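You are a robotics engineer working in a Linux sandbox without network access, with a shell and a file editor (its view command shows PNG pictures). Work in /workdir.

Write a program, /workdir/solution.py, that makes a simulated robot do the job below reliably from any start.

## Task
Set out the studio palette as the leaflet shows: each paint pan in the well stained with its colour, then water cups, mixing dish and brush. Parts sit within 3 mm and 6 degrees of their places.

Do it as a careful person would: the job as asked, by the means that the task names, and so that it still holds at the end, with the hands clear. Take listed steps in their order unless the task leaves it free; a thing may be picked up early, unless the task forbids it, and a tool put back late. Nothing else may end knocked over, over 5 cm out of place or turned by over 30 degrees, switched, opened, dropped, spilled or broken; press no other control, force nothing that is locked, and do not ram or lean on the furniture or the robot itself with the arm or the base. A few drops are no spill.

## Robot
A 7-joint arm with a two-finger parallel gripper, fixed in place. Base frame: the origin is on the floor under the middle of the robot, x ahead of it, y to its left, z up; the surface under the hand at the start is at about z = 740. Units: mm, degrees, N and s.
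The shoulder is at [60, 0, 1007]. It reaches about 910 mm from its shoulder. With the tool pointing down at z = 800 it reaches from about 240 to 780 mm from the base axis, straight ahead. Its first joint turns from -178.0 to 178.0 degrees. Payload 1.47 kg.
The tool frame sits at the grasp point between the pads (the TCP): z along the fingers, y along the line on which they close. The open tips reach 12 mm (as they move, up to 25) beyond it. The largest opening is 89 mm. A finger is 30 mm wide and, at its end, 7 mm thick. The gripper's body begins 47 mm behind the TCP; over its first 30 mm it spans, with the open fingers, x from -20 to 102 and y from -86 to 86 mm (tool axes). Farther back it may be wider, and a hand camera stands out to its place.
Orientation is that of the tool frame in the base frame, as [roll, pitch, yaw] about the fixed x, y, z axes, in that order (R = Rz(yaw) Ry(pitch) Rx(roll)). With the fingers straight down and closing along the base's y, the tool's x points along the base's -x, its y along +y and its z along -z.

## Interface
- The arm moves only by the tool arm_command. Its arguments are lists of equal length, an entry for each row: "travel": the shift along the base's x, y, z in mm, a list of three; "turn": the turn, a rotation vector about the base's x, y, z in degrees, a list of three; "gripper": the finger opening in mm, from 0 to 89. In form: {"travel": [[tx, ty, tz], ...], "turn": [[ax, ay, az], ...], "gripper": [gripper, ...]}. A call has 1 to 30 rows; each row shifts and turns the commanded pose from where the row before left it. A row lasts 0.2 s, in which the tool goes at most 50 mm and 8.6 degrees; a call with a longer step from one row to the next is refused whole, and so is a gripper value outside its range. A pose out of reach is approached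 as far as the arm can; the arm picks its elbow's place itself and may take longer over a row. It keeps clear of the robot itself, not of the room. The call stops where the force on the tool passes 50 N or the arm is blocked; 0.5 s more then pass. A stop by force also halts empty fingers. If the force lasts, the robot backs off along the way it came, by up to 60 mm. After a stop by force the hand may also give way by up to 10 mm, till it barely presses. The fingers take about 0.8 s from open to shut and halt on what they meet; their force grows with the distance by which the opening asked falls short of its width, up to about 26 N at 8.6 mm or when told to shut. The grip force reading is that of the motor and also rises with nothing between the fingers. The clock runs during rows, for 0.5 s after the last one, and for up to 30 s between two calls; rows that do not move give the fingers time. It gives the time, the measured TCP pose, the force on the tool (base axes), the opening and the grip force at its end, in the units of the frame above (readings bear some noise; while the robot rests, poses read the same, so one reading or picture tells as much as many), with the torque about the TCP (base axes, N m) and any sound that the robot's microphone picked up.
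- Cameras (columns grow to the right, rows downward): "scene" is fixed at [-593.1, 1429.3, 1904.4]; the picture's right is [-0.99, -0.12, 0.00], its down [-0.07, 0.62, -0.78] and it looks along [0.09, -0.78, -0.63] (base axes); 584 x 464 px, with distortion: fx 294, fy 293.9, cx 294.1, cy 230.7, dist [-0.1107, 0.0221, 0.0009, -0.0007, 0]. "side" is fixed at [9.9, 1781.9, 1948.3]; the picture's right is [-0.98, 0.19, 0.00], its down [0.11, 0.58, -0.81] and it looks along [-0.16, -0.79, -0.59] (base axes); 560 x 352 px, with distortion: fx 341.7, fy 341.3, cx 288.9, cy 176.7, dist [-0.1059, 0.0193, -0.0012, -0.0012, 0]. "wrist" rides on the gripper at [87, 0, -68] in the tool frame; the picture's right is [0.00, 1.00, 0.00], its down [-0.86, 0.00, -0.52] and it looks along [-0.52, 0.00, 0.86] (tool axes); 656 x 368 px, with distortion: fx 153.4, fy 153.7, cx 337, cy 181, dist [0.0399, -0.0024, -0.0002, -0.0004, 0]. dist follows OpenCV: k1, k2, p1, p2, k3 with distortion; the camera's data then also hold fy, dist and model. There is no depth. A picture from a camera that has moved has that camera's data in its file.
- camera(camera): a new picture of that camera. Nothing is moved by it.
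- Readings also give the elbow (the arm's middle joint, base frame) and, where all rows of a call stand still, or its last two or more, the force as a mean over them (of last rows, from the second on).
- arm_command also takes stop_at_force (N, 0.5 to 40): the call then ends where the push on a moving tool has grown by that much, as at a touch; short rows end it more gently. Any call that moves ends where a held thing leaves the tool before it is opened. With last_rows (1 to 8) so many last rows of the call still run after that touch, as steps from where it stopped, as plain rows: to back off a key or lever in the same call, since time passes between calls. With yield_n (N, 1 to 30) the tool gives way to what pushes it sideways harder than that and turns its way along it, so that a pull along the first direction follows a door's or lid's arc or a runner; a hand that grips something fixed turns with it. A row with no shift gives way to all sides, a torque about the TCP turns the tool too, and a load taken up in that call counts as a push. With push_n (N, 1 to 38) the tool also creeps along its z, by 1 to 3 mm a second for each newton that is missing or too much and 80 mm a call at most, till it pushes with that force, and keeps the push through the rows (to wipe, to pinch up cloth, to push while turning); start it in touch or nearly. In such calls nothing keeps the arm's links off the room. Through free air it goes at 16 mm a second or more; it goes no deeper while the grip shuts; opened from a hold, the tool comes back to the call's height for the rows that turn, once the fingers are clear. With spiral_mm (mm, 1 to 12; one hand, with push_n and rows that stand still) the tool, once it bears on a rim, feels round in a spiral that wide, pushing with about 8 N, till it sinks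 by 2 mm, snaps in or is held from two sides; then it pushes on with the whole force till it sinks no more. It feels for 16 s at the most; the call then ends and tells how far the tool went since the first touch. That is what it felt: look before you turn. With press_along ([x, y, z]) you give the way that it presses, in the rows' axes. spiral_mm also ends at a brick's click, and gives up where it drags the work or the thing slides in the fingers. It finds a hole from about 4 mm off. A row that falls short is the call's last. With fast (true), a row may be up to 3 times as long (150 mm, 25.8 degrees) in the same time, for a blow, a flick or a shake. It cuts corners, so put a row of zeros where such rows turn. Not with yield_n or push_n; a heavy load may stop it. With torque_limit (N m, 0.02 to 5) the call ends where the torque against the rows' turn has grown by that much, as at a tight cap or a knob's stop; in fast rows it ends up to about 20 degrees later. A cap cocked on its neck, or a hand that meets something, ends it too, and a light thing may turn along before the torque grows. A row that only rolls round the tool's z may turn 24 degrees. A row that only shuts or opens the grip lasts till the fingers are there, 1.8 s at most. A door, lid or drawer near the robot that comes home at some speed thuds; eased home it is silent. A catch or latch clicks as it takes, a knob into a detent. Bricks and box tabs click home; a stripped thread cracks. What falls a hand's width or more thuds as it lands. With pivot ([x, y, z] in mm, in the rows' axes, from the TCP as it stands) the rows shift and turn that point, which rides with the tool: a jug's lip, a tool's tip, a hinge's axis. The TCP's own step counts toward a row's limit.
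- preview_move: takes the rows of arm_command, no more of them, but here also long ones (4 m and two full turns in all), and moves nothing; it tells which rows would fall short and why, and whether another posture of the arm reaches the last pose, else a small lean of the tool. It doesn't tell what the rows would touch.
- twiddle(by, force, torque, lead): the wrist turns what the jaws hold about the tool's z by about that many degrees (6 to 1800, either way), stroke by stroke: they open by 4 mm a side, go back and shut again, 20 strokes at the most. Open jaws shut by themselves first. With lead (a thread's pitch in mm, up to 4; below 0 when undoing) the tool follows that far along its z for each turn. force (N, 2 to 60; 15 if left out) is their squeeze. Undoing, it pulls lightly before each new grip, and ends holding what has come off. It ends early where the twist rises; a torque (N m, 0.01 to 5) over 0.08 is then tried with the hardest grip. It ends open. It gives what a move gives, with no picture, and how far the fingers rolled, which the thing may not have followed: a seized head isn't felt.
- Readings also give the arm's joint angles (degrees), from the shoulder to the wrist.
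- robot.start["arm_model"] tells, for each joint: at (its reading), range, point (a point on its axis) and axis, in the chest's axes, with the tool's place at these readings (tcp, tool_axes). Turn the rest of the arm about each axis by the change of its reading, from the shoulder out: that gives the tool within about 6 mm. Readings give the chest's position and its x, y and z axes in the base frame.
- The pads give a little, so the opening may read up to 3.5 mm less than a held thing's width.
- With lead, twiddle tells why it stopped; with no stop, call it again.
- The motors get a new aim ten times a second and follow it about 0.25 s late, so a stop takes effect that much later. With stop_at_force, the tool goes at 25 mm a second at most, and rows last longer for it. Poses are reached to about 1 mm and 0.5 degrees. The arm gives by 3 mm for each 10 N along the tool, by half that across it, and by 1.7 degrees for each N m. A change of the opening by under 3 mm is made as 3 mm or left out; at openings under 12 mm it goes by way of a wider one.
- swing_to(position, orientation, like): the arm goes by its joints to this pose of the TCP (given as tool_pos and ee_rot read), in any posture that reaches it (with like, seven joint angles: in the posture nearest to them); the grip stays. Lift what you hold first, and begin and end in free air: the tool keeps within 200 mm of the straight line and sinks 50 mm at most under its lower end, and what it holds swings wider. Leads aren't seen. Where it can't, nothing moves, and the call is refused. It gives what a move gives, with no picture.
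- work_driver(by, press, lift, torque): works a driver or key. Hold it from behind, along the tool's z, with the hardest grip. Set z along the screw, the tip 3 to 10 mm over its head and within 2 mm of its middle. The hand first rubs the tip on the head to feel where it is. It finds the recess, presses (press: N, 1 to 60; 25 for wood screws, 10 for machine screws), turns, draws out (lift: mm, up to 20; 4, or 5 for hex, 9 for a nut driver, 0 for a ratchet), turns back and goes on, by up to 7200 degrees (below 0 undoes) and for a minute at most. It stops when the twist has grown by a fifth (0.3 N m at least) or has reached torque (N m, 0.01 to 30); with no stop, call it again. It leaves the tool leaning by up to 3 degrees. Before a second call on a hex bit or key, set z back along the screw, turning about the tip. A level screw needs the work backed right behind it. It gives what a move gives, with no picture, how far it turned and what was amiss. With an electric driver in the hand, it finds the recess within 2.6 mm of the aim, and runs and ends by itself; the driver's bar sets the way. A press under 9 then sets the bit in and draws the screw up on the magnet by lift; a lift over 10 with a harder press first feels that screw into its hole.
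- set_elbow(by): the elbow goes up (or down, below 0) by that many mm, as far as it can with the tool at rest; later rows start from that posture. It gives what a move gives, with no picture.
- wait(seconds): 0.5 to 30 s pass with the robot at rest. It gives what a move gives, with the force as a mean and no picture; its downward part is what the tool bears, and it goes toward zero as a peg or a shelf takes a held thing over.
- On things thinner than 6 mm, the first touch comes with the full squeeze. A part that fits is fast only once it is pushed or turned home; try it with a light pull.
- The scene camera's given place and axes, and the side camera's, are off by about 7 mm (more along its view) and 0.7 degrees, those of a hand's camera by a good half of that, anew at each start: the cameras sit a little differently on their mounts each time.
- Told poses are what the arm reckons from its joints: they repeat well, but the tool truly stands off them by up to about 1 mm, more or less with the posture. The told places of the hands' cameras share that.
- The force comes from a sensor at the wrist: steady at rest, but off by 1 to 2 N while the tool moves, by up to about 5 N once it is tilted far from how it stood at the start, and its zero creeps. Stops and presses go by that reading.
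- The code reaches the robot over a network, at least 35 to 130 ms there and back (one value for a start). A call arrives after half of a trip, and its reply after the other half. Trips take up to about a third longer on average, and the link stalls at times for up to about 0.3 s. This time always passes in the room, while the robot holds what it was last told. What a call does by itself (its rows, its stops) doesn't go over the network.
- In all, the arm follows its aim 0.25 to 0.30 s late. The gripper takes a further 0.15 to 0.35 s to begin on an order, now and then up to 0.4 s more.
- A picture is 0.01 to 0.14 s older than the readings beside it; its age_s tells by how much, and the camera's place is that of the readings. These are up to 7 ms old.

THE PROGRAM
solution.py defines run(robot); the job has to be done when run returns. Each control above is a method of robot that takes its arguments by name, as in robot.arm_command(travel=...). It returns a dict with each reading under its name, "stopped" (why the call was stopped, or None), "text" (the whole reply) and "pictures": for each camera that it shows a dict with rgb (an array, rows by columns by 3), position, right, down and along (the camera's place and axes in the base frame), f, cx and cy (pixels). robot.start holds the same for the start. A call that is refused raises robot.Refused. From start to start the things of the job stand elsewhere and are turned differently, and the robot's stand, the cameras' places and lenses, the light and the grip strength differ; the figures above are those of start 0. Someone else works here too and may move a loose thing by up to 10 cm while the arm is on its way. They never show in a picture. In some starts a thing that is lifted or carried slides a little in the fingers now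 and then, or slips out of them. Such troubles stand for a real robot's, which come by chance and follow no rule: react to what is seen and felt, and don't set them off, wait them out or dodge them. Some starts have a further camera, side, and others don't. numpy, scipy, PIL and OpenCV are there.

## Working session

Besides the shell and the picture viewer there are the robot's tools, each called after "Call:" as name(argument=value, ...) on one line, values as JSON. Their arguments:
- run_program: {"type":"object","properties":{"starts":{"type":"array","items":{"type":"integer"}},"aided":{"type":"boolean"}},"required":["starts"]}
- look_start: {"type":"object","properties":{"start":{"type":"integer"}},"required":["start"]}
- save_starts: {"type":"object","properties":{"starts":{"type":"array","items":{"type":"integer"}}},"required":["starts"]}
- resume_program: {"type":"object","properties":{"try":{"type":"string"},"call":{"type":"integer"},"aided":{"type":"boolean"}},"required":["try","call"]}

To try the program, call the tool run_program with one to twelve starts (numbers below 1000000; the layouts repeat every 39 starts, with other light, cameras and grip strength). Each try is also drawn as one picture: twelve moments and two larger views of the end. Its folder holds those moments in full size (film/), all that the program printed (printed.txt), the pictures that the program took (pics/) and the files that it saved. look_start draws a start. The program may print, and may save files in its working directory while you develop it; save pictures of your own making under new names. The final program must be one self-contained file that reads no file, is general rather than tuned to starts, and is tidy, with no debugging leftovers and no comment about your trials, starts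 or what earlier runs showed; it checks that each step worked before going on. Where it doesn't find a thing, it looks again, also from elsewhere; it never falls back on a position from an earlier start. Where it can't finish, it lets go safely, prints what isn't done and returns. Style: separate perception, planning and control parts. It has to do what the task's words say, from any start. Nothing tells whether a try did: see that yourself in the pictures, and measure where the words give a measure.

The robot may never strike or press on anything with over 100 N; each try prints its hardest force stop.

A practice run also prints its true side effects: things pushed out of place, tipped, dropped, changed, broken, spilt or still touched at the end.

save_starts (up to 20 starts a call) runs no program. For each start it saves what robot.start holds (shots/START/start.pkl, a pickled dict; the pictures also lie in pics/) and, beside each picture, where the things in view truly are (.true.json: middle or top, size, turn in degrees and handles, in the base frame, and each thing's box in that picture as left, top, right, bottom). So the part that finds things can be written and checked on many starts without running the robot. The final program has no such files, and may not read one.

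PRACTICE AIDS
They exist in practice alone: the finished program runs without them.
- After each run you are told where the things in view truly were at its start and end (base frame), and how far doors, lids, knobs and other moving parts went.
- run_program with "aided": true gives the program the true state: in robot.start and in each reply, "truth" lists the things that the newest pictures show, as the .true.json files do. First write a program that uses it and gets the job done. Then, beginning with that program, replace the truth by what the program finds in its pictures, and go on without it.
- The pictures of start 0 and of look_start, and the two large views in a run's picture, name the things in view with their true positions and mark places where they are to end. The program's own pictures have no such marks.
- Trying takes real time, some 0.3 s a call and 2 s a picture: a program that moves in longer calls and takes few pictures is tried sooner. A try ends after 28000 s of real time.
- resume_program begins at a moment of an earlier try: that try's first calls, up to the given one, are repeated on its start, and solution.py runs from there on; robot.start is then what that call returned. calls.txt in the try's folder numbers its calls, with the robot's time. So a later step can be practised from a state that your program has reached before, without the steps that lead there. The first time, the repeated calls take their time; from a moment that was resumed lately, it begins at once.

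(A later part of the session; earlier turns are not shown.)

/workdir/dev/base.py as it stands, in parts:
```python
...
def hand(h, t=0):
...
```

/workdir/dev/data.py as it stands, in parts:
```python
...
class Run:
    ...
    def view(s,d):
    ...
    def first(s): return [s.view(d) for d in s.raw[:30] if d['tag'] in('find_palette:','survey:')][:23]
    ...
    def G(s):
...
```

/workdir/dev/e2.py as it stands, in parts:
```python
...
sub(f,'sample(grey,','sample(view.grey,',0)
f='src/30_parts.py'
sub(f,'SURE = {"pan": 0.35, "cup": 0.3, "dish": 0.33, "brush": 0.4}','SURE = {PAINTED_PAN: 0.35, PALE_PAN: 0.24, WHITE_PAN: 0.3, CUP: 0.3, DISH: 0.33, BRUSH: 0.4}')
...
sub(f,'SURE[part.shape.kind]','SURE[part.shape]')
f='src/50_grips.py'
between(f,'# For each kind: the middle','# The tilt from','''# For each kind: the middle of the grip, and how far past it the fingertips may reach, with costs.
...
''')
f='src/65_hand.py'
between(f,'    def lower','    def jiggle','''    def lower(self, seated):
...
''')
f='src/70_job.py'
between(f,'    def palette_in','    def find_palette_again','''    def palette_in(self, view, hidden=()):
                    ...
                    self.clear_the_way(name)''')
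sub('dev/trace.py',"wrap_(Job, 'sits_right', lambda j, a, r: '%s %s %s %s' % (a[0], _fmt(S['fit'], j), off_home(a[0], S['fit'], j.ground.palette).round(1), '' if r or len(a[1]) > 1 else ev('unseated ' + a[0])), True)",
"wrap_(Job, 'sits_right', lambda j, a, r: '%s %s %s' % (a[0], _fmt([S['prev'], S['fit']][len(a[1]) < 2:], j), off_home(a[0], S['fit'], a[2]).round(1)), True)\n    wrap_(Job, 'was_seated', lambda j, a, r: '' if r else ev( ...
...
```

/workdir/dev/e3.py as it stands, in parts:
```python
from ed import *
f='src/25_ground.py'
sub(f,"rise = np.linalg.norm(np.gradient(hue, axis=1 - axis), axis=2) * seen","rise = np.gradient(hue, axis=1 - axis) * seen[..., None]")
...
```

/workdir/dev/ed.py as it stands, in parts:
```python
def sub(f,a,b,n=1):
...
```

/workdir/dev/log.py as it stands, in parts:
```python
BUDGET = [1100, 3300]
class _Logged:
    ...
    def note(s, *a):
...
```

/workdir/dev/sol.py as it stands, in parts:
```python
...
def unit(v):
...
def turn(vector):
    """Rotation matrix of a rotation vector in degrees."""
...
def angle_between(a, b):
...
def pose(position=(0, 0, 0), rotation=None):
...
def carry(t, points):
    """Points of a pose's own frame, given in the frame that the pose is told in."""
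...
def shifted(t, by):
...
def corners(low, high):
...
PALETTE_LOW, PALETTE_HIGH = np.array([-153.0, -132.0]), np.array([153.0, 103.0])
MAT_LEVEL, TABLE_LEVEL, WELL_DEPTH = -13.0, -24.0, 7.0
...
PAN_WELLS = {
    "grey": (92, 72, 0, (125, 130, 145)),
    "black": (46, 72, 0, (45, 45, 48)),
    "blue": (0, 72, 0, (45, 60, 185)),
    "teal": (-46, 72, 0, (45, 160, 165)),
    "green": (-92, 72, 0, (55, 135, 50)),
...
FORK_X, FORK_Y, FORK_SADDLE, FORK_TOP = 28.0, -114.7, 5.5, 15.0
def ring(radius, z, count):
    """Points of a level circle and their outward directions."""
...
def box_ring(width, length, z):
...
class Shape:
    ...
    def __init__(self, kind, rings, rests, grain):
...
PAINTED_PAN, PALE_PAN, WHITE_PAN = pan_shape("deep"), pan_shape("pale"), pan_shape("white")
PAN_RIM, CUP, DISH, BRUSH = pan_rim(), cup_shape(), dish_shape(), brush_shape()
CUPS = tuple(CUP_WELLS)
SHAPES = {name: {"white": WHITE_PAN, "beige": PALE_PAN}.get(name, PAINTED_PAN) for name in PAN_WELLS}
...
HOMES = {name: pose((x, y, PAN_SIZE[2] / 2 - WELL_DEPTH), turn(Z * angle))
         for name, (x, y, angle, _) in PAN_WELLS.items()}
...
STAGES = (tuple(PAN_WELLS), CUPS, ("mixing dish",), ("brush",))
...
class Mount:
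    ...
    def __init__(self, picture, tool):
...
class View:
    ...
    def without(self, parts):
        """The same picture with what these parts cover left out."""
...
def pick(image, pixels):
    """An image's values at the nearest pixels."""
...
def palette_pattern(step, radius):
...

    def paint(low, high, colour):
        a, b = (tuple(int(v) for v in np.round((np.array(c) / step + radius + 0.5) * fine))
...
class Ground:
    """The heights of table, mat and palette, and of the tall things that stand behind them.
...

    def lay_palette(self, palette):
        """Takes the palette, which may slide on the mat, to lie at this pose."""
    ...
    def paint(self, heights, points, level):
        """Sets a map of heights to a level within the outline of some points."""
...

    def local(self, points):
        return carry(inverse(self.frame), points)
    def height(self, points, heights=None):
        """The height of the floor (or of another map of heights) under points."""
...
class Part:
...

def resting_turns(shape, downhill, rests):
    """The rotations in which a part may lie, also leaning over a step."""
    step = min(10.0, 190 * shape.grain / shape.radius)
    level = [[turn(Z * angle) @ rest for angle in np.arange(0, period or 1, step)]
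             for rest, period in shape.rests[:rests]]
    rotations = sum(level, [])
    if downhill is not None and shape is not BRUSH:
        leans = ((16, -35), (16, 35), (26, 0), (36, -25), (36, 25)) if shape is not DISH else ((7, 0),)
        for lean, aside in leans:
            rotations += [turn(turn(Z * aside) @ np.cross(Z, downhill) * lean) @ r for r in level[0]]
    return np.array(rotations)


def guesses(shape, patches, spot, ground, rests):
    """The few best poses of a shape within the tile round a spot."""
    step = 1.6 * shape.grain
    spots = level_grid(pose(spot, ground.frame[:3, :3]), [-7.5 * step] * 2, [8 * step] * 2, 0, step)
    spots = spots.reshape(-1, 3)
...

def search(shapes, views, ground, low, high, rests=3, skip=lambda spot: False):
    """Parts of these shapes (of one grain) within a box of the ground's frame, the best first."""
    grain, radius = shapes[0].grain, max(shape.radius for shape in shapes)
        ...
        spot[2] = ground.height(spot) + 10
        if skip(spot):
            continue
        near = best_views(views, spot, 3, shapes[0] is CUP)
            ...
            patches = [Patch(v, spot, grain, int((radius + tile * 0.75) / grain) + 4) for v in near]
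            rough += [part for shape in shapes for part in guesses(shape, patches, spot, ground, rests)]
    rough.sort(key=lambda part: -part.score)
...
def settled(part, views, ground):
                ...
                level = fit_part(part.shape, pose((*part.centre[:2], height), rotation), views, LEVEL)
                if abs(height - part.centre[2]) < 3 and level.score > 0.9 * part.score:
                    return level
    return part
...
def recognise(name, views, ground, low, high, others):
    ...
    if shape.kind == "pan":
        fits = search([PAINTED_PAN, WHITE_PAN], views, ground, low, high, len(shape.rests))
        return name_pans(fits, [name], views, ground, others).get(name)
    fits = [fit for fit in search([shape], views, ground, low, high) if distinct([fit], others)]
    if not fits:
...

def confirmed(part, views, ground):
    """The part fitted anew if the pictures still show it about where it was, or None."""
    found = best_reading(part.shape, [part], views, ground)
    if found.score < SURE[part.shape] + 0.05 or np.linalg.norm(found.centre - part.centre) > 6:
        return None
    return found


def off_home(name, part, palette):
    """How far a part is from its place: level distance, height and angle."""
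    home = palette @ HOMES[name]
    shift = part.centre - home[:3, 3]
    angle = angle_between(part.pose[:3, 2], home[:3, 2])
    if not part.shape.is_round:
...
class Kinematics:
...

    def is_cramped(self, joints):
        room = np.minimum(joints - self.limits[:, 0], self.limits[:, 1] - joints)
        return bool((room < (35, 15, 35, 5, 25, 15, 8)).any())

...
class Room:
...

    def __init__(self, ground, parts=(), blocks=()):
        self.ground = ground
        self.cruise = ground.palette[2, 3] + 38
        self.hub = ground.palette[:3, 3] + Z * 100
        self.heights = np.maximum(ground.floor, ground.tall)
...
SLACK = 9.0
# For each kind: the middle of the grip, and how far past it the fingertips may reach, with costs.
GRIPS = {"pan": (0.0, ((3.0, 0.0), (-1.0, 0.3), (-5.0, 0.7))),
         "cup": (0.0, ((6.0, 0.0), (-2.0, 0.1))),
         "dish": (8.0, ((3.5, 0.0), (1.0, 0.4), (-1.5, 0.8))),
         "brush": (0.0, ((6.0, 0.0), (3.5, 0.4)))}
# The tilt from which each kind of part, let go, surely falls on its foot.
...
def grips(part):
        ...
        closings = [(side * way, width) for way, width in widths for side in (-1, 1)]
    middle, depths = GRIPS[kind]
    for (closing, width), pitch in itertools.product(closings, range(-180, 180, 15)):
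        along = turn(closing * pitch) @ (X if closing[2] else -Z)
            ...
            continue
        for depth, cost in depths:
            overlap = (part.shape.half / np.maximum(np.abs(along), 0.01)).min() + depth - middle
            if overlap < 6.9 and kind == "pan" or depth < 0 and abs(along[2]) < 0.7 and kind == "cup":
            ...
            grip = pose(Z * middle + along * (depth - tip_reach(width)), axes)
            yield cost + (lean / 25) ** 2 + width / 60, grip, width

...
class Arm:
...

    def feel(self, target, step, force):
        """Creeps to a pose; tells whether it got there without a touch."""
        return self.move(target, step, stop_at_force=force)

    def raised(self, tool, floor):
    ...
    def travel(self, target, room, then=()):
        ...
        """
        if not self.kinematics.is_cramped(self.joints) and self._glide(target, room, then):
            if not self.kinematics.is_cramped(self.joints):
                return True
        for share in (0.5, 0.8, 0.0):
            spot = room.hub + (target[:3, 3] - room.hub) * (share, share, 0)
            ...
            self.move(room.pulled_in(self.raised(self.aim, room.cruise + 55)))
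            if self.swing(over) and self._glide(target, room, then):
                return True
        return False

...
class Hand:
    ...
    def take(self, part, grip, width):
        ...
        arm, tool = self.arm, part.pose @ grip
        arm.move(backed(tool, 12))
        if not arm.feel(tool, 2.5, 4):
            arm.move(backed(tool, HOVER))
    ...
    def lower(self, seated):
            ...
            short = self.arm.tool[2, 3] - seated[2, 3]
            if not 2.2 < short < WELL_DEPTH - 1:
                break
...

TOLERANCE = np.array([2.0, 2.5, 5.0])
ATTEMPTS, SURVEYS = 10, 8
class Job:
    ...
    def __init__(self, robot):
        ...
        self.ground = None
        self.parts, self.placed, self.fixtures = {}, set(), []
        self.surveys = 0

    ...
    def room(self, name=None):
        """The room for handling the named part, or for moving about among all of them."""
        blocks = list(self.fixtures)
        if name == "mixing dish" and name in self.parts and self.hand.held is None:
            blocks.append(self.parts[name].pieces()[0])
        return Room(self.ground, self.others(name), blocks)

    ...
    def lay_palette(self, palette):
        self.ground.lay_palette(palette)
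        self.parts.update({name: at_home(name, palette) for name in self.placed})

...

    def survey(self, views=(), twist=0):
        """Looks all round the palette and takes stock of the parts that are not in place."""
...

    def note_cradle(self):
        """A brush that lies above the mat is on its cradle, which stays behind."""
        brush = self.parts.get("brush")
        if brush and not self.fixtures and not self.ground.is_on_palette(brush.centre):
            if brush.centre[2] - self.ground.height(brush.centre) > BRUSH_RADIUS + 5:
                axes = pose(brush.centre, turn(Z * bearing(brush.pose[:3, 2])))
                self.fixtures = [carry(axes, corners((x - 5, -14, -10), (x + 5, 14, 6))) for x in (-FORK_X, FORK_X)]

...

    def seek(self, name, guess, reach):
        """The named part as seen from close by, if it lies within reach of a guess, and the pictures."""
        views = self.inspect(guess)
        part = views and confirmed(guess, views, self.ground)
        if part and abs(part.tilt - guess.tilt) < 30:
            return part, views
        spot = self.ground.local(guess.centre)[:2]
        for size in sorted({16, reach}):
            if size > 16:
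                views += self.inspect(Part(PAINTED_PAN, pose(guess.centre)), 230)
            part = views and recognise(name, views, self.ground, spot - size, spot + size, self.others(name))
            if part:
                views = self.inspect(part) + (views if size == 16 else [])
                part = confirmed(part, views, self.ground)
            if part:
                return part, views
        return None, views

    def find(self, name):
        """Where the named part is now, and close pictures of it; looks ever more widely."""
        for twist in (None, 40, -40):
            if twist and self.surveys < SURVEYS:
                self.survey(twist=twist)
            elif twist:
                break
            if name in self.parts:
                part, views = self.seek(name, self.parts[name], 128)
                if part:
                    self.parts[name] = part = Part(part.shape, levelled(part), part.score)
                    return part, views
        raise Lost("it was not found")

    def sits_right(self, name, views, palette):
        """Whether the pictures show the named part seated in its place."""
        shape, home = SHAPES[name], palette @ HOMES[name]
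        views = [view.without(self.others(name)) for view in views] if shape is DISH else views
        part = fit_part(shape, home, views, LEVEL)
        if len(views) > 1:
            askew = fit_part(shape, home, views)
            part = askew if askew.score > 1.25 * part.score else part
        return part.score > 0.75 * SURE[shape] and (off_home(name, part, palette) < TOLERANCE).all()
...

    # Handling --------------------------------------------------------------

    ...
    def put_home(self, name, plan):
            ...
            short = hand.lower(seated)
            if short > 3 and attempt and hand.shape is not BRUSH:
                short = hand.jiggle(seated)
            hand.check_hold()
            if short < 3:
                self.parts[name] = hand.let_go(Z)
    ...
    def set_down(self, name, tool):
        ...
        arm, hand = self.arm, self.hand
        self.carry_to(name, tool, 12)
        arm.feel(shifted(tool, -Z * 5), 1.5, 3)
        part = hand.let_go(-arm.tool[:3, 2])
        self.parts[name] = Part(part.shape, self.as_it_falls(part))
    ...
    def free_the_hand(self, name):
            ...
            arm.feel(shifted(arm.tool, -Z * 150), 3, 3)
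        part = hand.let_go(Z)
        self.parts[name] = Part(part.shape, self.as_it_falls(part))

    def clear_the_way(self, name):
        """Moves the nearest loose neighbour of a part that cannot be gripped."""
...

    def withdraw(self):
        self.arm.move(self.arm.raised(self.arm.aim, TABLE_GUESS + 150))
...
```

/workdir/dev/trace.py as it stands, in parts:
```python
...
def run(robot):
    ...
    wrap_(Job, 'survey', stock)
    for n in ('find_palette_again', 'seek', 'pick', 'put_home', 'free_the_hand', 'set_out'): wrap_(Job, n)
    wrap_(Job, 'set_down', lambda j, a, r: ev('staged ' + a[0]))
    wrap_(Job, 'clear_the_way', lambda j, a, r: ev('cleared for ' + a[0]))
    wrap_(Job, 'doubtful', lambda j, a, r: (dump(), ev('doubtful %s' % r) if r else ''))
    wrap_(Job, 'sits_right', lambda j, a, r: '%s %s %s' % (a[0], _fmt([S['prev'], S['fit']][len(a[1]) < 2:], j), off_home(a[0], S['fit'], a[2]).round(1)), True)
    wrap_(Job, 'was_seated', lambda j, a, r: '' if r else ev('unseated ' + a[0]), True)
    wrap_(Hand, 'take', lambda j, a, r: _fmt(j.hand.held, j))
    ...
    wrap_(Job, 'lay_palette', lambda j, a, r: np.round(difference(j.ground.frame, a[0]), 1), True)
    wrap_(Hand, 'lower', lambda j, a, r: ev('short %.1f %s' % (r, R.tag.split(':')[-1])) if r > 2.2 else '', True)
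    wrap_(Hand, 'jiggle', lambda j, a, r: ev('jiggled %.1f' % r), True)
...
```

```bash
cd /workdir/dev && export OMP_NUM_THREADS=1 && cat > e4.py <<'E'
from ed import *
f='src/25_ground.py'
between(f,'    def lay_palette','    def paint','''    def lay_palette(self, palette, placed=()):
        """Takes the palette, which may slide on the mat, to lie at this pose with these parts in it."""
        self.palette, self.floor = palette, self.bare.copy()

        def box(middle, size, level):
            self.paint(self.floor, carry(palette, box_ring(*size, 0) + (*middle, 0)), level)

        box((PALETTE_HIGH + PALETTE_LOW) / 2, PALETTE_HIGH - PALETTE_LOW, 0.0)
        for x in (-FORK_X, FORK_X):
            box((x, FORK_Y), (6, 24), FORK_TOP)
            box((x, FORK_Y), (8, 14), FORK_SADDLE)
        for name in (name for name in HOMES if name != "brush"):
            pieces = [carry(palette @ HOMES[name], piece) for piece in SHAPES[name].pieces]
            if name in placed:
                for piece in pieces:
                    self.paint(self.floor, piece, self.local(piece)[:, 2].max())
            else:
                middle = pieces[0].mean(0)
                self.paint(self.floor, pieces[0] + 2.5 * unit(pieces[0] - middle), -WELL_DEPTH)

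''')
f='src/30_parts.py'
sub(f,'''                if abs(height - part.centre[2]) < 3 and level.score > 0.9 * part.score:
                    return level''','''                is_long = part.shape.radius > 40
                if abs(height - part.centre[2]) < 4.5 and level.score > (0.9 if is_long else 0.6) * part.score:
                    return level''')
between(f,'def confirmed','def off_home','''def confirmed(part, views, ground):
    """The part fitted anew if the pictures still show it about where it was, or None."""
    found, sure = best_reading(part.shape, [part], views, ground), SURE[part.shape]
    shift = np.linalg.norm(found.centre - part.centre)
    seen_twice = part.score > sure and shift < 2.5 and angle_between(found.pose[:3, 2], part.pose[:3, 2]) < 8
    return found if shift < 8 and found.score > sure + (-0.05 if seen_twice else 0.05) else None


''')
sub(f,'''    shift = part.centre - home[:3, 3]
''','''    shift = (part.centre - home[:3, 3]) @ palette[:3, :3] * (1, 0.5 if part.shape is BRUSH else 1, 1)
''')
sub(f,'"""How far a part is from its place: level distance, height and angle."""','"""How far a part is from its place: level distance, height and angle; the forks centre the brush."""')
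between(f,'def resting_turns','def guesses','''def resting_turns(shape, downhill, rests):
    """The rotations in which a part may lie, also leaning over a step."""
    step = min(10.0, 190 * shape.grain / shape.radius)
    level = [[turn(Z * angle) @ rest for angle in np.arange(0, period or 1, step)]
             for rest, period in shape.rests[:rests]]
    rotations = sum(level, [])
    if downhill is not None and shape is BRUSH:
        rotations += [r @ turn(Y * lean) for r in level[0] for lean in (-9, 9)]
    elif downhill is not None and shape is DISH:
        rotations += [turn(axis * 10) @ r for axis in ring(1, 0, 6)[0] for r in level[0]]
    elif downhill is not None:
        for lean, aside in ((16, -35), (16, 35), (26, 0), (36, -25), (36, 25)):
            rotations += [turn(turn(Z * aside) @ np.cross(Z, downhill) * lean) @ r for r in level[0]]
    return np.array(rotations)


''')
f='src/40_kinematics.py'
sub(f,'''    def is_cramped(self, joints):
        room = np.minimum(joints - self.limits[:, 0], self.limits[:, 1] - joints)
        return bool((room < (35, 15, 35, 5, 25, 15, 8)).any())''','''    def freedom(self, joints):
        """How far the joints are from their limits; below 1 the posture is cramped."""
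        room = np.minimum(joints - self.limits[:, 0], self.limits[:, 1] - joints)
        return float((room / (35, 15, 35, 5, 25, 15, 8)).min())''')
f='src/60_arm.py'
sub(f,'''        if not self.kinematics.is_cramped(self.joints) and self._glide(target, room, then):
            if not self.kinematics.is_cramped(self.joints):
                return True
''','''        freedom = self.kinematics.freedom
        if freedom(self.joints) > 1 and self._glide(target, room, then) and freedom(self.joints) > 0.35:
            return True
''')
sub(f,'''            if self.swing(over) and self._glide(target, room, then):
                return True
        return False''','''            if self.swing(over) and self._glide(target, room, then):
                return True
        return self._glide(target, room, then)''')
sub(f,'''    def feel(self, target, step, force):
        """Creeps to a pose; tells whether it got there without a touch."""
        return self.move(target, step, stop_at_force=force)
''','''    def feel(self, target, step, force, slow=15.0):
        """Creeps to a pose, the last stretch in small steps; tells whether it got there without a touch."""
        back = self.aim[:3, 3] - target[:3, 3]
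        if np.linalg.norm(back) < slow + 5:
            return self.move(target, step, stop_at_force=force)
        near = shifted(target, unit(back) * slow)
        return self.follow(between(self.aim, near, 5) + between(near, target, step), stop_at_force=force)
''')
f='src/65_hand.py'
sub(f,'''        arm.move(backed(tool, 12))
        if not arm.feel(tool, 2.5, 4):''','''        arm.move(backed(tool, HOVER - 6))
        if not arm.feel(tool, 2.5, 4, 10):''')
sub(f,'''            if not 2.2 < short < WELL_DEPTH - 1:''','''            if not 2.5 < short < WELL_DEPTH - 0.5:''')
f='src/50_grips.py'
sub(f,'''    def __init__(self, ground, parts=(), blocks=()):
        self.ground = ground
        self.cruise = ground.palette[2, 3] + 38
''','''    def __init__(self, ground, parts=(), blocks=(), headroom=0.0):
        self.ground = ground
        self.cruise = max([ground.palette[2, 3] + 38 + headroom,
                           *(piece[:, 2].max() + 10 for part in parts for piece in part.pieces())])
''')
sub(f,'''# For each kind: the middle of the grip, and how far past it the fingertips may reach, with costs.
GRIPS = {"pan": (0.0, ((3.0, 0.0), (-1.0, 0.3), (-5.0, 0.7))),
         "cup": (0.0, ((6.0, 0.0), (-2.0, 0.1))),
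         "dish": (8.0, ((3.5, 0.0), (1.0, 0.4), (-1.5, 0.8))),
         "brush": (0.0, ((6.0, 0.0), (3.5, 0.4)))}''','''# For each kind: middles of grips along its z, and how far past them the fingertips may reach, with costs.
GRIPS = {"pan": ((0.0,), ((3.0, 0.0), (-1.0, 0.3), (-5.0, 0.7))),
         "cup": ((0.0,), ((6.0, 0.0), (-2.0, 0.1))),
         "dish": ((8.0,), ((3.5, 0.0), (1.0, 0.4), (-1.5, 0.8))),
         "brush": ((0.0, -22.0, 22.0, -44.0), ((6.0, 0.0), (3.5, 0.4), (1.5, 1.5)))}''')
sub(f,'    middle, depths = GRIPS[kind]\n','    middles, depths = GRIPS[kind]\n')
sub(f,'        for depth, cost in depths:\n','        for middle, (depth, cost) in itertools.product(middles, depths):\n')
sub(f,'.min() + depth - middle','.min() + depth')
sub(f,'yield cost + (lean / 25) ** 2 + width / 60, grip, width','yield cost + (lean / 25) ** 2 + width / 60 + abs(middle - middles[0]) / 12, grip, width')
f='src/70_job.py'
sub(f,'''        self.parts, self.placed, self.fixtures = {}, set(), []
        self.surveys = 0''','''        self.parts, self.placed, self.dropped, self.fixtures = {}, set(), set(), []
        self.surveys = 0''')
sub(f,'return Room(self.ground, self.others(name), blocks)','return Room(self.ground, self.others(name), blocks, 14.0 * bool(self.dropped))')
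sub(f,'''        self.ground.lay_palette(palette)
''','''        self.ground.lay_palette(palette, self.placed)
''')
between(f,'    def survey','    def note_cradle','''    def survey(self, views=()):
        """Looks all round the palette, each time from other sides, and takes stock of the loose parts."""
        palette, room, views = self.ground.palette, self.room(), list(views)
        twist = (0, 40, -40)[self.surveys % 3]
        for x, y, aside, lean in SURVEY:
            point = carry(palette, (x, y, 0))
            views += self.look_at(room, point, 190, self.kinematics.azimuth(point) + aside + twist, lean)
        self.ground = Ground(palette, views)
        earlier, self.parts = self.parts, {}
        self.lay_palette(palette)
        self.take_stock(views, self.surveys > 0)
        for name in CUPS:
            self.find_cup(name, views, [earlier[cup] for cup in CUPS if cup in earlier])
        for name, part in earlier.items():
            if name not in self.parts and distinct([part], self.others()):
                self.parts[name] = part
        self.surveys += 1
        self.note_cradle()

    def take_stock(self, views, thorough):
        """Finds dish, brush and pans in pictures of the whole mat."""
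        ground = self.ground
        low, high = ground.surroundings()
        for name, box in (("mixing dish", (low + 30, high - 30)), ("brush", ((-80, 110), (80, 180))),
                          ("brush", (low + 30, high - 30))):
            if name not in self.parts:
                part = recognise(name, views, ground, *box, self.others())
                self.parts.update({name: part} if part else {})
        missing = [name for name in PAN_WELLS if name not in self.parts]
        if missing:
            fits = search([PAINTED_PAN, WHITE_PAN], views, ground, low, high, thorough)
            self.parts.update(name_pans(fits, missing, views, ground, self.others()))

    def find_cup(self, name, views, earlier):
        """A cup shows little from afar, so each likely spot is looked at closely."""
        if name in self.parts:
            return
        fits = search([CUP], views, self.ground, *self.ground.surroundings(), self.surveys > 0)
        for guess in distinct([fit for fit in fits if fit.score > 0.2] + earlier, self.others())[:4]:
            cup = self.seek(name, guess, 16)[0]
            if cup:
                self.parts[name] = cup
                return

''')
between(f,'    def seek','    # Handling','''    def seek(self, name, guess, reach):
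        """The named part as seen from close by, if it lies within reach of a guess, and the pictures."""
        views = self.inspect(guess)
        part = views and confirmed(guess, views, self.ground)
        if part and abs(part.tilt - guess.tilt) < 30:
            return part, views
        spot = self.ground.local(guess.centre)[:2]
        for size in (16, reach, reach)[:1 + 2 * (reach > 16)]:
            if size > 16:
                views = self.inspect(Part(PAINTED_PAN, pose(guess.centre)), 230 if len(views) else 200)
            part = views and recognise(name, views, self.ground, spot - size, spot + size, self.others(name))
            if part:
                views = self.inspect(part) + (views if size == 16 else [])
                part = confirmed(part, views, self.ground)
            if part:
                return part, views
        return None, views

    def find(self, name):
        """Where the named part is now, and close pictures of it; looks ever more widely."""
        for again in (False, True, True):
            if again and self.surveys < SURVEYS:
                self.survey()
            if name in self.parts:
                part, views = self.seek(name, self.parts[name], 128)
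                if part:
                    self.parts[name] = part = Part(part.shape, levelled(part), part.score)
                    return part, views
                del self.parts[name]
        raise Lost("it was not found")

    def aligned(self, views, hidden=()):
        """Those of the pictures that show the palette, freed by it of the arm's small errors."""
        seen = [(view, self.palette_in(view, hidden)) for view in views]
        return [view.aligned(palette, self.ground.palette) for view, palette in seen if palette is not None]

    def sits_right(self, name, views):
        """Whether aligned pictures show the named part seated in its place."""
        palette, shape = self.ground.palette, SHAPES[name]
        views = [view.without(self.others(name)) for view in views] if shape is DISH else views
        part = fit_part(shape, palette @ HOMES[name], views, LEVEL)
        if len(views) > 1:
            askew = fit_part(shape, palette @ HOMES[name], views)
            part = askew if askew.score > 1.25 * part.score else part
        return part.score > 0.7 * SURE[shape] and (off_home(name, part, palette) < TOLERANCE).all()

    def is_home(self, name, views):
        """Whether a part that has just been seen or let go is in its place."""
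        part = self.parts[name]
        return ((off_home(name, part, self.ground.palette) < TOLERANCE + (3, 2, 3)).all()
                and self.sits_right(name, self.aligned(views, [part])))

''')
sub(f,'TOLERANCE = np.array([2.0, 2.5, 5.0])','TOLERANCE = np.array([2.1, 3.0, 5.5])')
sub(f,'''            if short > 3 and attempt and hand.shape is not BRUSH:
                short = hand.jiggle(seated)
            hand.check_hold()
            if short < 3:''','''            if short > 4.2 and attempt == 2 and hand.shape is not BRUSH:
                short = hand.jiggle(seated)
            hand.check_hold()
            if short < 4.2:''')
sub(f,'''        self.carry_to(name, tool, 12)
        arm.feel(shifted(tool, -Z * 5), 1.5, 3)
''','''        self.carry_to(name, tool, 30)
        arm.feel(shifted(tool, -Z * 5), 1.5, 3, 12)
        if arm.tool[2, 3] - tool[2, 3] > 9 and hand.is_holding():
            self.fixtures.append(hand.part().centre + corners((-35, -35, -10), (35, 35, 5)))
            raise Trouble("something lies on that spot")
''')
sub(f,'''        if brush and not self.fixtures and not self.ground.is_on_palette(brush.centre):''','''        if brush and not self.cradle and not self.ground.is_on_palette(brush.centre):''')
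sub(f,'self.fixtures = [carry(axes','self.cradle = [carry(axes')
sub(f,'self.parts, self.placed, self.dropped, self.fixtures = {}, set(), set(), []','self.parts, self.placed, self.dropped = {}, set(), set()\n        self.cradle, self.fixtures = [], []')
sub(f,'blocks = list(self.fixtures)','blocks = self.cradle + self.fixtures')
sub(f,'''        part = hand.let_go(Z)
        self.parts[name] = Part(part.shape, self.as_it_falls(part))
''','''        part = hand.let_go(Z)
        self.parts[name] = Part(part.shape, self.as_it_falls(part))
        self.dropped.add(name)
''')
between(f,'    def clear_the_way','    def withdraw','''    def loose_near(self, part, name):
        """The gaps between a part and the loose ones other than the named."""
        points = np.vstack(part.pieces())[::3, None, :2]
        return {other: np.linalg.norm(points - np.vstack(loose.pieces())[::3, :2], axis=2).min()
                for other, loose in self.parts.items() if other != name and other not in self.placed}

    def clear_the_way(self, name, part, gap):
        """Moves aside the nearest loose thing within a gap of a part; tells whether there was one."""
        gaps = self.loose_near(part, name)
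        for other in sorted((other for other in gaps if gaps[other] < gap), key=gaps.get)[:2]:
            try:
                plan = self.pick(other, *self.find(other), aside=True)
                if plan:
                    self.set_down(other, plan.release)
                    return True
            except Lost:
                continue
            finally:
                self.free_the_hand(other)
        return False

    def bring_home(self, name):
        """One go at a part; tells whether it is then in its place."""
        self.clear_the_way(name, at_home(name, self.ground.palette), 12)
        part, views = self.find(name)
        if self.is_home(name, views):
            return True
        plan = self.pick(name, part, views)
        if plan is None:
            if not self.clear_the_way(name, part, 55):
                raise Trouble("there is no way to grip it")
        elif plan.home is None:
            self.set_down(name, plan.release)
        else:
            self.put_home(name, plan)
            return self.is_home(name, [self.arm.look()])
        return False

    def set_out(self, name):
        """Brings one part to its place, in as many goes as that takes."""
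        self.placed.discard(name)
        self.lay_palette(self.ground.palette)
        for _ in range(ATTEMPTS):
            try:
                if self.bring_home(name):
                    self.placed.add(name)
                    self.dropped.discard(name)
                    return self.lay_palette(self.ground.palette)
            except Lost:
                return
            except Trouble:
                self.free_the_hand(name)

    def doubtful(self):
        """Those placed parts that pictures of the whole palette do not show in their places."""
        palette, room = self.ground.palette, self.room()
        views = []
        for x, y, aside in ((-70, -50, -50), (-70, 50, 50), (70, 50, -50), (70, -50, 50)):
            point = carry(palette, (x, y, 0))
            views += self.look_at(room, point, 160, self.kinematics.azimuth(point) + aside, 5)
        if len(self.aligned(views)) < 2:
            self.find_palette_again()
        views = self.aligned(views)
        return [name for name in HOMES if name in self.placed and not self.sits_right(
            name, best_views(views, self.parts[name].centre, 3, SHAPES[name] is CUP))]

    def work(self):
        self.survey(self.find_palette())
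        if len(self.parts) < len(HOMES):
            self.survey()
        for stage in STAGES:
            for name in stage:
                self.set_out(name)
            for name in self.doubtful() + [name for name in stage if name not in self.placed]:
                self.set_out(name)

''')
f='src/25_ground.py'
sub(f,'''    def local(self''','''    def surroundings(self):
        """The corners of the box in which parts may lie."""
        return self.mat_low - 46, self.mat_high + (46, 70)

    def local(self''')
f='src/30_parts.py'
sub(f,'''def search(shapes, views, ground, low, high, rests=3, skip=lambda spot: False):
    """Parts of these shapes (of one grain) within a box of the ground's frame, the best first."""''','''def search(shapes, views, ground, low, high, thorough=True):
    """Parts of these shapes (of one grain) within a box of the ground's frame, the best first.

    A search that is not thorough leaves out the palette and the rarer ways of lying.
    """''')
sub(f,'''        if skip(spot):
''','''        if ground.height(spot, ground.tall) > spot[2] + 40 or (not thorough and ground.is_on_palette(spot, -5)):
''')
sub(f,'guesses(shape, patches, spot, ground, rests)]','guesses(shape, patches, spot, ground, 5 if thorough else 3)]')
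sub(f,'views, ground, low, high, len(shape.rests))','views, ground, low, high)')
f='dev/trace.py'
sub(f,"off_home(a[0], S['fit'], a[2])","off_home(a[0], S['fit'], j.ground.palette)")
sub(f,"wrap_(Job, 'was_seated', lambda j, a, r: '' if r else ev('unseated ' + a[0]), True)","wrap_(Job, 'is_home', lambda j, a, r: '' if r or len(a[1]) > 1 else ev('unseated ' + a[0]), True)")
sub(f,"lambda j, a, r: ev('cleared for ' + a[0]))","lambda j, a, r: ev('cleared for ' + a[0]) if r else '', True)")
sub(f,"'free_the_hand', 'set_out'):","'free_the_hand', 'set_out', 'bring_home'):")
sub(f,"if r > 2.2 else ''","if r > 2.5 else ''")
E
python3 e4.py && cat > drop.py <<'E'


def _droppy():
    import random
    rnd = random.Random(); done = set(); ct = Job.carry_to; state = {}
    def carry_to(s, name, tool, height):
        if name not in done and (name in ('mixing dish', 'brush') or rnd.random() < (0.7 if 'cup' in name else 0.25)):
            state['on'] = (s, name); done.add(name)
        try: return ct(s, name, tool, height)
        finally: state.clear()
    Job.carry_to = carry_to
    fo = Arm.follow
    def follow(s, poses, **k):
        if state and len(poses) > 4:
            j, name = state.pop('on')
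            on = [i for i, p in enumerate(poses[:-1]) if j.ground.is_on_palette(p[:3, 3], 10)] or list(range(1, len(poses) - 1))
            i = rnd.choice(on); g = s.grip
            if i > 1: fo(s, poses[:i - 1])
            s.grip = j.hand.width + 10; fo(s, poses[max(i - 1, 0):i + 2]); s.grip = g; fo(s, [s.aim])
            j.robot.note('FORCED DROP', name, np.round(j.ground.local(s.tool[:3, 3])))
            return False
        return fo(s, poses, **k)
    Arm.follow = follow


_droppy()
BUDGET[:] = [1300, 3600]
E
./build.sh log.py trace.py drop.py && python3 -m pyflakes sol.py 2>&1 | head; cat > t38.py <<'E'
from data import *
R=Run('014_start16'); V=R.first(); G=R.G; G.lay_palette(R.P,list(HOMES)[:9]+['mixing dish','first cup'])
im=np.clip((G.floor[200:600,450:950][::-1]+24)*4.5,0,255).astype(np.uint8); cv2.imwrite('/workdir/view/a.png',im)
for sh in (DISH,BRUSH,CUP):
    t=time.time(); lo,hi=G.surroundings(); f=search([sh],V,G,lo+30,hi-30); print(sh.kind,time.time()-t,[(G.local(p.centre).round(),round(p.score,2)) for p in f[:3]])
E
python3 t38.py
```

```text
python3.13: No module named pyflakes
dish 9.619490385055542 [(array([-264.,   62.,    2.]), 0.59), (array([ 373., -149.,    5.]), 0.15), (array([-372.,   54.,    9.]), 0.15)]
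brush 26.25043034553528 [(array([  3., 149.,   2.]), 0.55), (array([  0., 149., -10.]), 0.41), (array([  2., 144.,   1.]), 0.31)]
cup 10.173133850097656 [(array([356., 142.,   5.]), 0.43), (array([207., 217.,  -4.]), 0.38), (array([207., 217.,  -4.]), 0.38)]
```

View /workdir/view/a.png

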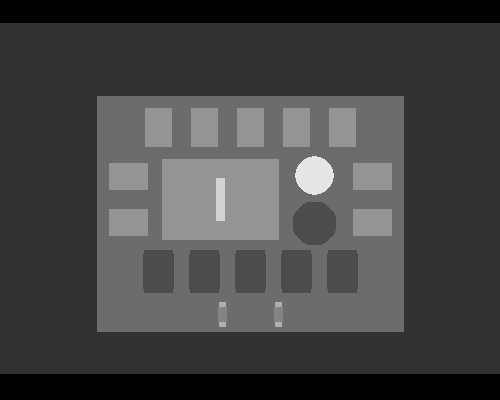

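```bash
cd /workdir; wc -l src/*.py; cat dev/build.sh; cat dev/drop.py; cat dev/log.py; cat dev/trace.py; cat dev/lg.sh
```

```text
    91 src/00_head.py
    87 src/10_shapes.py
   197 src/15_solids.py
   294 src/20_view.py
   144 src/25_ground.py
   373 src/30_parts.py
   138 src/40_kinematics.py
   181 src/50_grips.py
   144 src/60_arm.py
    78 src/65_hand.py
   427 src/70_job.py
  2154 total
#!/bin/bash
# build.sh [tail]: concatenates the parts
cd /workdir; cat src/[0-9]*.py > dev/sol.py
cp dev/sol.py solution.py
for t in "$@"; do cat dev/$t >> solution.py; done


def _droppy():
    import random
    rnd = random.Random(); done = set(); ct = Job.carry_to; state = {}
    def carry_to(s, name, tool, height):
        if name not in done and (name in ('mixing dish', 'brush') or rnd.random() < (0.7 if 'cup' in name else 0.25)):
            state['on'] = (s, name); done.add(name)
        try: return ct(s, name, tool, height)
        finally: state.clear()
    Job.carry_to = carry_to
    fo = Arm.follow
    def follow(s, poses, **k):
        if state and len(poses) > 4:
            j, name = state.pop('on')
            on = [i for i, p in enumerate(poses[:-1]) if j.ground.is_on_palette(p[:3, 3], 10)] or list(range(1, len(poses) - 1))
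            i = rnd.choice(on); g = s.grip
            if i > 1: fo(s, poses[:i - 1])
            s.grip = j.hand.width + 10; fo(s, poses[max(i - 1, 0):i + 2]); s.grip = g; fo(s, [s.aim])
            j.robot.note('FORCED DROP', name, np.round(j.ground.local(s.tool[:3, 3])))
            return False
        return fo(s, poses, **k)
    Arm.follow = follow


_droppy()
BUDGET[:] = [1300, 3600]


BUDGET = [1100, 3300]


class _Logged:
    def __init__(s, robot):
        import time
        s._r = robot; s.start = robot.start; s.Refused = robot.Refused; s.last = robot.start
        s.n = 0; s.shots = []; s.truth = robot.start.get('truth'); s.f = open('log.txt', 'w'); s.t0 = time.time(); s.tag = ''

    def note(s, *a):
        print(*a, file=s.f, flush=True)

    def __getattr__(s, name):
        import time, pickle
        def call(**k):
            s.n += 1
            if s.n > BUDGET[0] or time.time() - s.t0 > BUDGET[1]: raise RuntimeError('dev budget')
            opts = {a: b for a, b in k.items() if a not in ('travel', 'turn', 'gripper', 'position', 'orientation', 'like')}
            try:
                r = getattr(s._r, name)(**k)
            except s.Refused as e:
                s.note('  #%d' % s.n, name, 'REFUSED', e); raise
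            if r.get('truth'): s.truth = r['truth']
            if name == 'camera':
                d = dict(r['pictures'][k['camera']]); d.update(tool_pos=s.last['tool_pos'], ee_rot=s.last['ee_rot'], width=s.last['width'], truth=r.get('truth'), tag=s.tag, call=s.n)
                d['rgb'] = cv2.imencode('.png', d['rgb'])[1]
                with open('shots.pkl', 'ab') as f: pickle.dump(d, f)
                s.note('  #%d shot %d %s' % (s.n, len(s.shots), s.tag)); s.shots.append(1)
            elif name == 'preview_move':
                if 'short' in r['text']: s.note('  #%d' % s.n, r['text'][:200])
            else:
                s.last = r
                extra = [l for l in r['text'].split('\n') if l.split(':')[0] not in ('time', 'tool_pos', 'ee_rot', 'contact_force', 'wrist_torque', 'width', 'gripper_force', 'joint angles', 'elbow', 'chest position', 'chest axes') and not l.startswith('joints allow')]
                s.note('  #%d %.0fs' % (s.n, time.time() - s.t0), name[:5], len(k.get('travel', [])), opts or '', r['tool_pos'], r['ee_rot'], 'F', r['contact_force'], 'w', r['width'], r['gripper_force'], 'q', [round(a) for a in r['joint angles']], ' '.join(extra)[:260])
            return r
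        return call


_run = run


def _fmt(x, job):
    if isinstance(x, Part):
        G = job.ground
        return '<%s %s tilt %.0f yaw %.0f s%.2f>' % (x.shape.kind, np.round(G.local(x.centre), 1).tolist(), x.tilt, bearing(x.pose[:3, 0]) - bearing(G.palette[:3, 0]), x.score)
    if isinstance(x, Plan):
        return '<plan %.1f w%.0f tz%s %s>' % (x.cost, x.width, np.round(x.grip[:3, 2], 2).tolist(), 'home' if x.home is not None else 'stage lean %.0f' % angle_between(x.release[:3, 2], -Z))
    if isinstance(x, View): return 'V'
    if isinstance(x, np.ndarray): return str(np.round(x[:3, 3] if x.shape == (4, 4) else x, 1).tolist())
    if isinstance(x, (list, tuple)): return '[' + ' '.join(_fmt(a, job) for a in x) + ']'
    if isinstance(x, float): return '%.2f' % x
    return str(x)


def run(robot):
    import time, pickle, traceback
    R = _Logged(robot); S = {}; G = globals(); depth = [0]; t0 = time.time(); events = []
    init = Job.__init__
    def __init__(s, r): init(s, r); S['job'] = s
    Job.__init__ = __init__
    def dump():
        j = S['job']
        if j.ground: pickle.dump(dict(P=j.ground.palette, err=j.arm.mount.error, place=j.arm.mount.place, frame=j.ground.frame, truth=R.truth, parts={n: p.pose for n, p in j.parts.items()}), open('cal.pkl', 'wb'))
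    def wrap_(owner, name, after=None, quiet=False):
        f = getattr(owner, name) if owner else G[name]
        def g(*a, **k):
            j = S['job']; args = a[1:] if owner else a
            if not quiet: R.note('>' * (depth[0] + 1), name, _fmt(args, j), '#%d %.0fs' % (R.n, time.time() - t0)); old = R.tag; R.tag = name + ':' + (args[0] if args and isinstance(args[0], str) else old.split(':')[-1])
            depth[0] += 1
            try: r = f(*a, **k)
            except Trouble as e:
                R.note('!' * depth[0], name, 'TROUBLE', e)
                if not getattr(e, 'told', 0): e.told = 1; events.append('%s %s #%d' % (R.tag, e, R.n))
                raise
            finally:
                depth[0] -= 1
                if not quiet: R.tag = old
            R.note('<' * (depth[0] + 1), name, _fmt(r, j), after(j, args, r) if after else '')
            return r
        setattr(owner, name, g) if owner else G.__setitem__(name, g)
    def ev(text): events.append('%s #%d' % (text, R.n)); return ''
    def stock(j, a, r):
        dump(); m = [n for n in HOMES if n not in j.parts]
        if m or S.get('surveyed'): ev('survey missing %s' % m)
        S['surveyed'] = 1
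        return '\n' + '\n'.join('=   %s %s' % (n, _fmt(p, j)) for n, p in j.parts.items())
    wrap_(Job, 'find_palette', lambda j, a, r: (dump(), np.round(j.ground.palette[:3, 3], 1), np.round(j.arm.mount.error, 2)))
    wrap_(Job, 'survey', stock)
    for n in ('find_palette_again', 'seek', 'pick', 'put_home', 'free_the_hand', 'set_out', 'bring_home'): wrap_(Job, n)
    wrap_(Job, 'set_down', lambda j, a, r: ev('staged ' + a[0]))
    wrap_(Job, 'clear_the_way', lambda j, a, r: ev('cleared for ' + a[0]) if r else '', True)
    wrap_(Job, 'doubtful', lambda j, a, r: (dump(), ev('doubtful %s' % r) if r else ''))
    wrap_(Job, 'sits_right', lambda j, a, r: '%s %s %s' % (a[0], _fmt([S['prev'], S['fit']][len(a[1]) < 2:], j), off_home(a[0], S['fit'], j.ground.palette).round(1)), True)
    wrap_(Job, 'is_home', lambda j, a, r: '' if r or len(a[1]) > 1 else ev('unseated ' + a[0]), True)
    wrap_(Hand, 'take', lambda j, a, r: _fmt(j.hand.held, j))
    def dh(h): return '%s p%.1f' % ((h[:3, 3] - S['held'][:3, 3]).round(1), turn_vector(h[:3, :3] @ S['held'][:3, :3].T)[1])
    wrap_(Hand, 'look', lambda j, a, r: 'held %s | firm %.2f slid %.2f %s %s' % (dh(j.hand.held), S['prev'].score, S['fit'].score, dh(inverse(r.tool) @ S['fit'].pose), ev('slid %s %s' % (R.tag.split(':')[-1], dh(j.hand.held))) if np.abs(difference(S['held'], j.hand.held)).max() > 4 else ''), True)
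    wrap_(Job, 'lay_palette', lambda j, a, r: np.round(difference(j.ground.frame, a[0]), 1), True)
    wrap_(Hand, 'lower', lambda j, a, r: ev('short %.1f %s' % (r, R.tag.split(':')[-1])) if r > 2.5 else '', True)
    wrap_(Hand, 'jiggle', lambda j, a, r: ev('jiggled %.1f' % r), True)
    wrap_(None, 'palette_nearby', lambda j, a, r: np.round(difference(a[1], r[0]), 2), True)
    wrap_(None, 'confirmed', lambda j, a, r: 'best %s' % _fmt(S.get('best'), j), True)
    wrap_(None, 'recognise', None, True)
    fo = Arm.follow
    def follow(s, poses, **k):
        r = fo(s, poses, **k); d = difference(poses[-1], s.tool)
        if r and np.abs(d).max() > 1: R.note('    off', d.round(1))
        return r
    Arm.follow = follow
    fp, br, tk = G['fit_part'], G['best_reading'], Hand.take
    def fit(*a, **k): S['prev'] = S.get('fit'); S['fit'] = fp(*a, **k); return S['fit']
    def best(*a, **k): S['best'] = br(*a, **k); return S['best']
    def take(s, *a): tk(s, *a); S['held'] = s.held
    G['fit_part'], G['best_reading'], Hand.take = fit, best, take
    try: _run(R)
    except Exception: R.note(traceback.format_exc()); print(traceback.format_exc()[-200:])
    R.note('EVENTS', '; '.join(events))
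    print('%.0fs #%d' % (time.time() - t0, R.n), '; '.join(e for e in events if not e.startswith('staged'))[:400])
#!/bin/bash
# lg.sh run from to : compact log between two call numbers
python3 - "$@" <<'P'
import sys,re
r,a,b=sys.argv[1],int(sys.argv[2]),int(sys.argv[3]); n=0
for l in open('/workdir/runs/'+r+'/log.txt'):
    m=re.match(r'  #(\d+)',l)
    if m: n=int(m[1])
    if a<=n<=b:
        l=re.sub(r' q \[[^\]]*\]','',l) if len(sys.argv)<5 else l
        l=re.sub(r' \d+s arm_c','',l); l=re.sub(r'stopped in row (\d+): the force on the tool changed.*',r'STOP\1',l); l=l.replace("{'stop_at_force': ",'sf').replace(', ',' ').replace('mean force','mF')
        print(l.rstrip()[:190])
P
```

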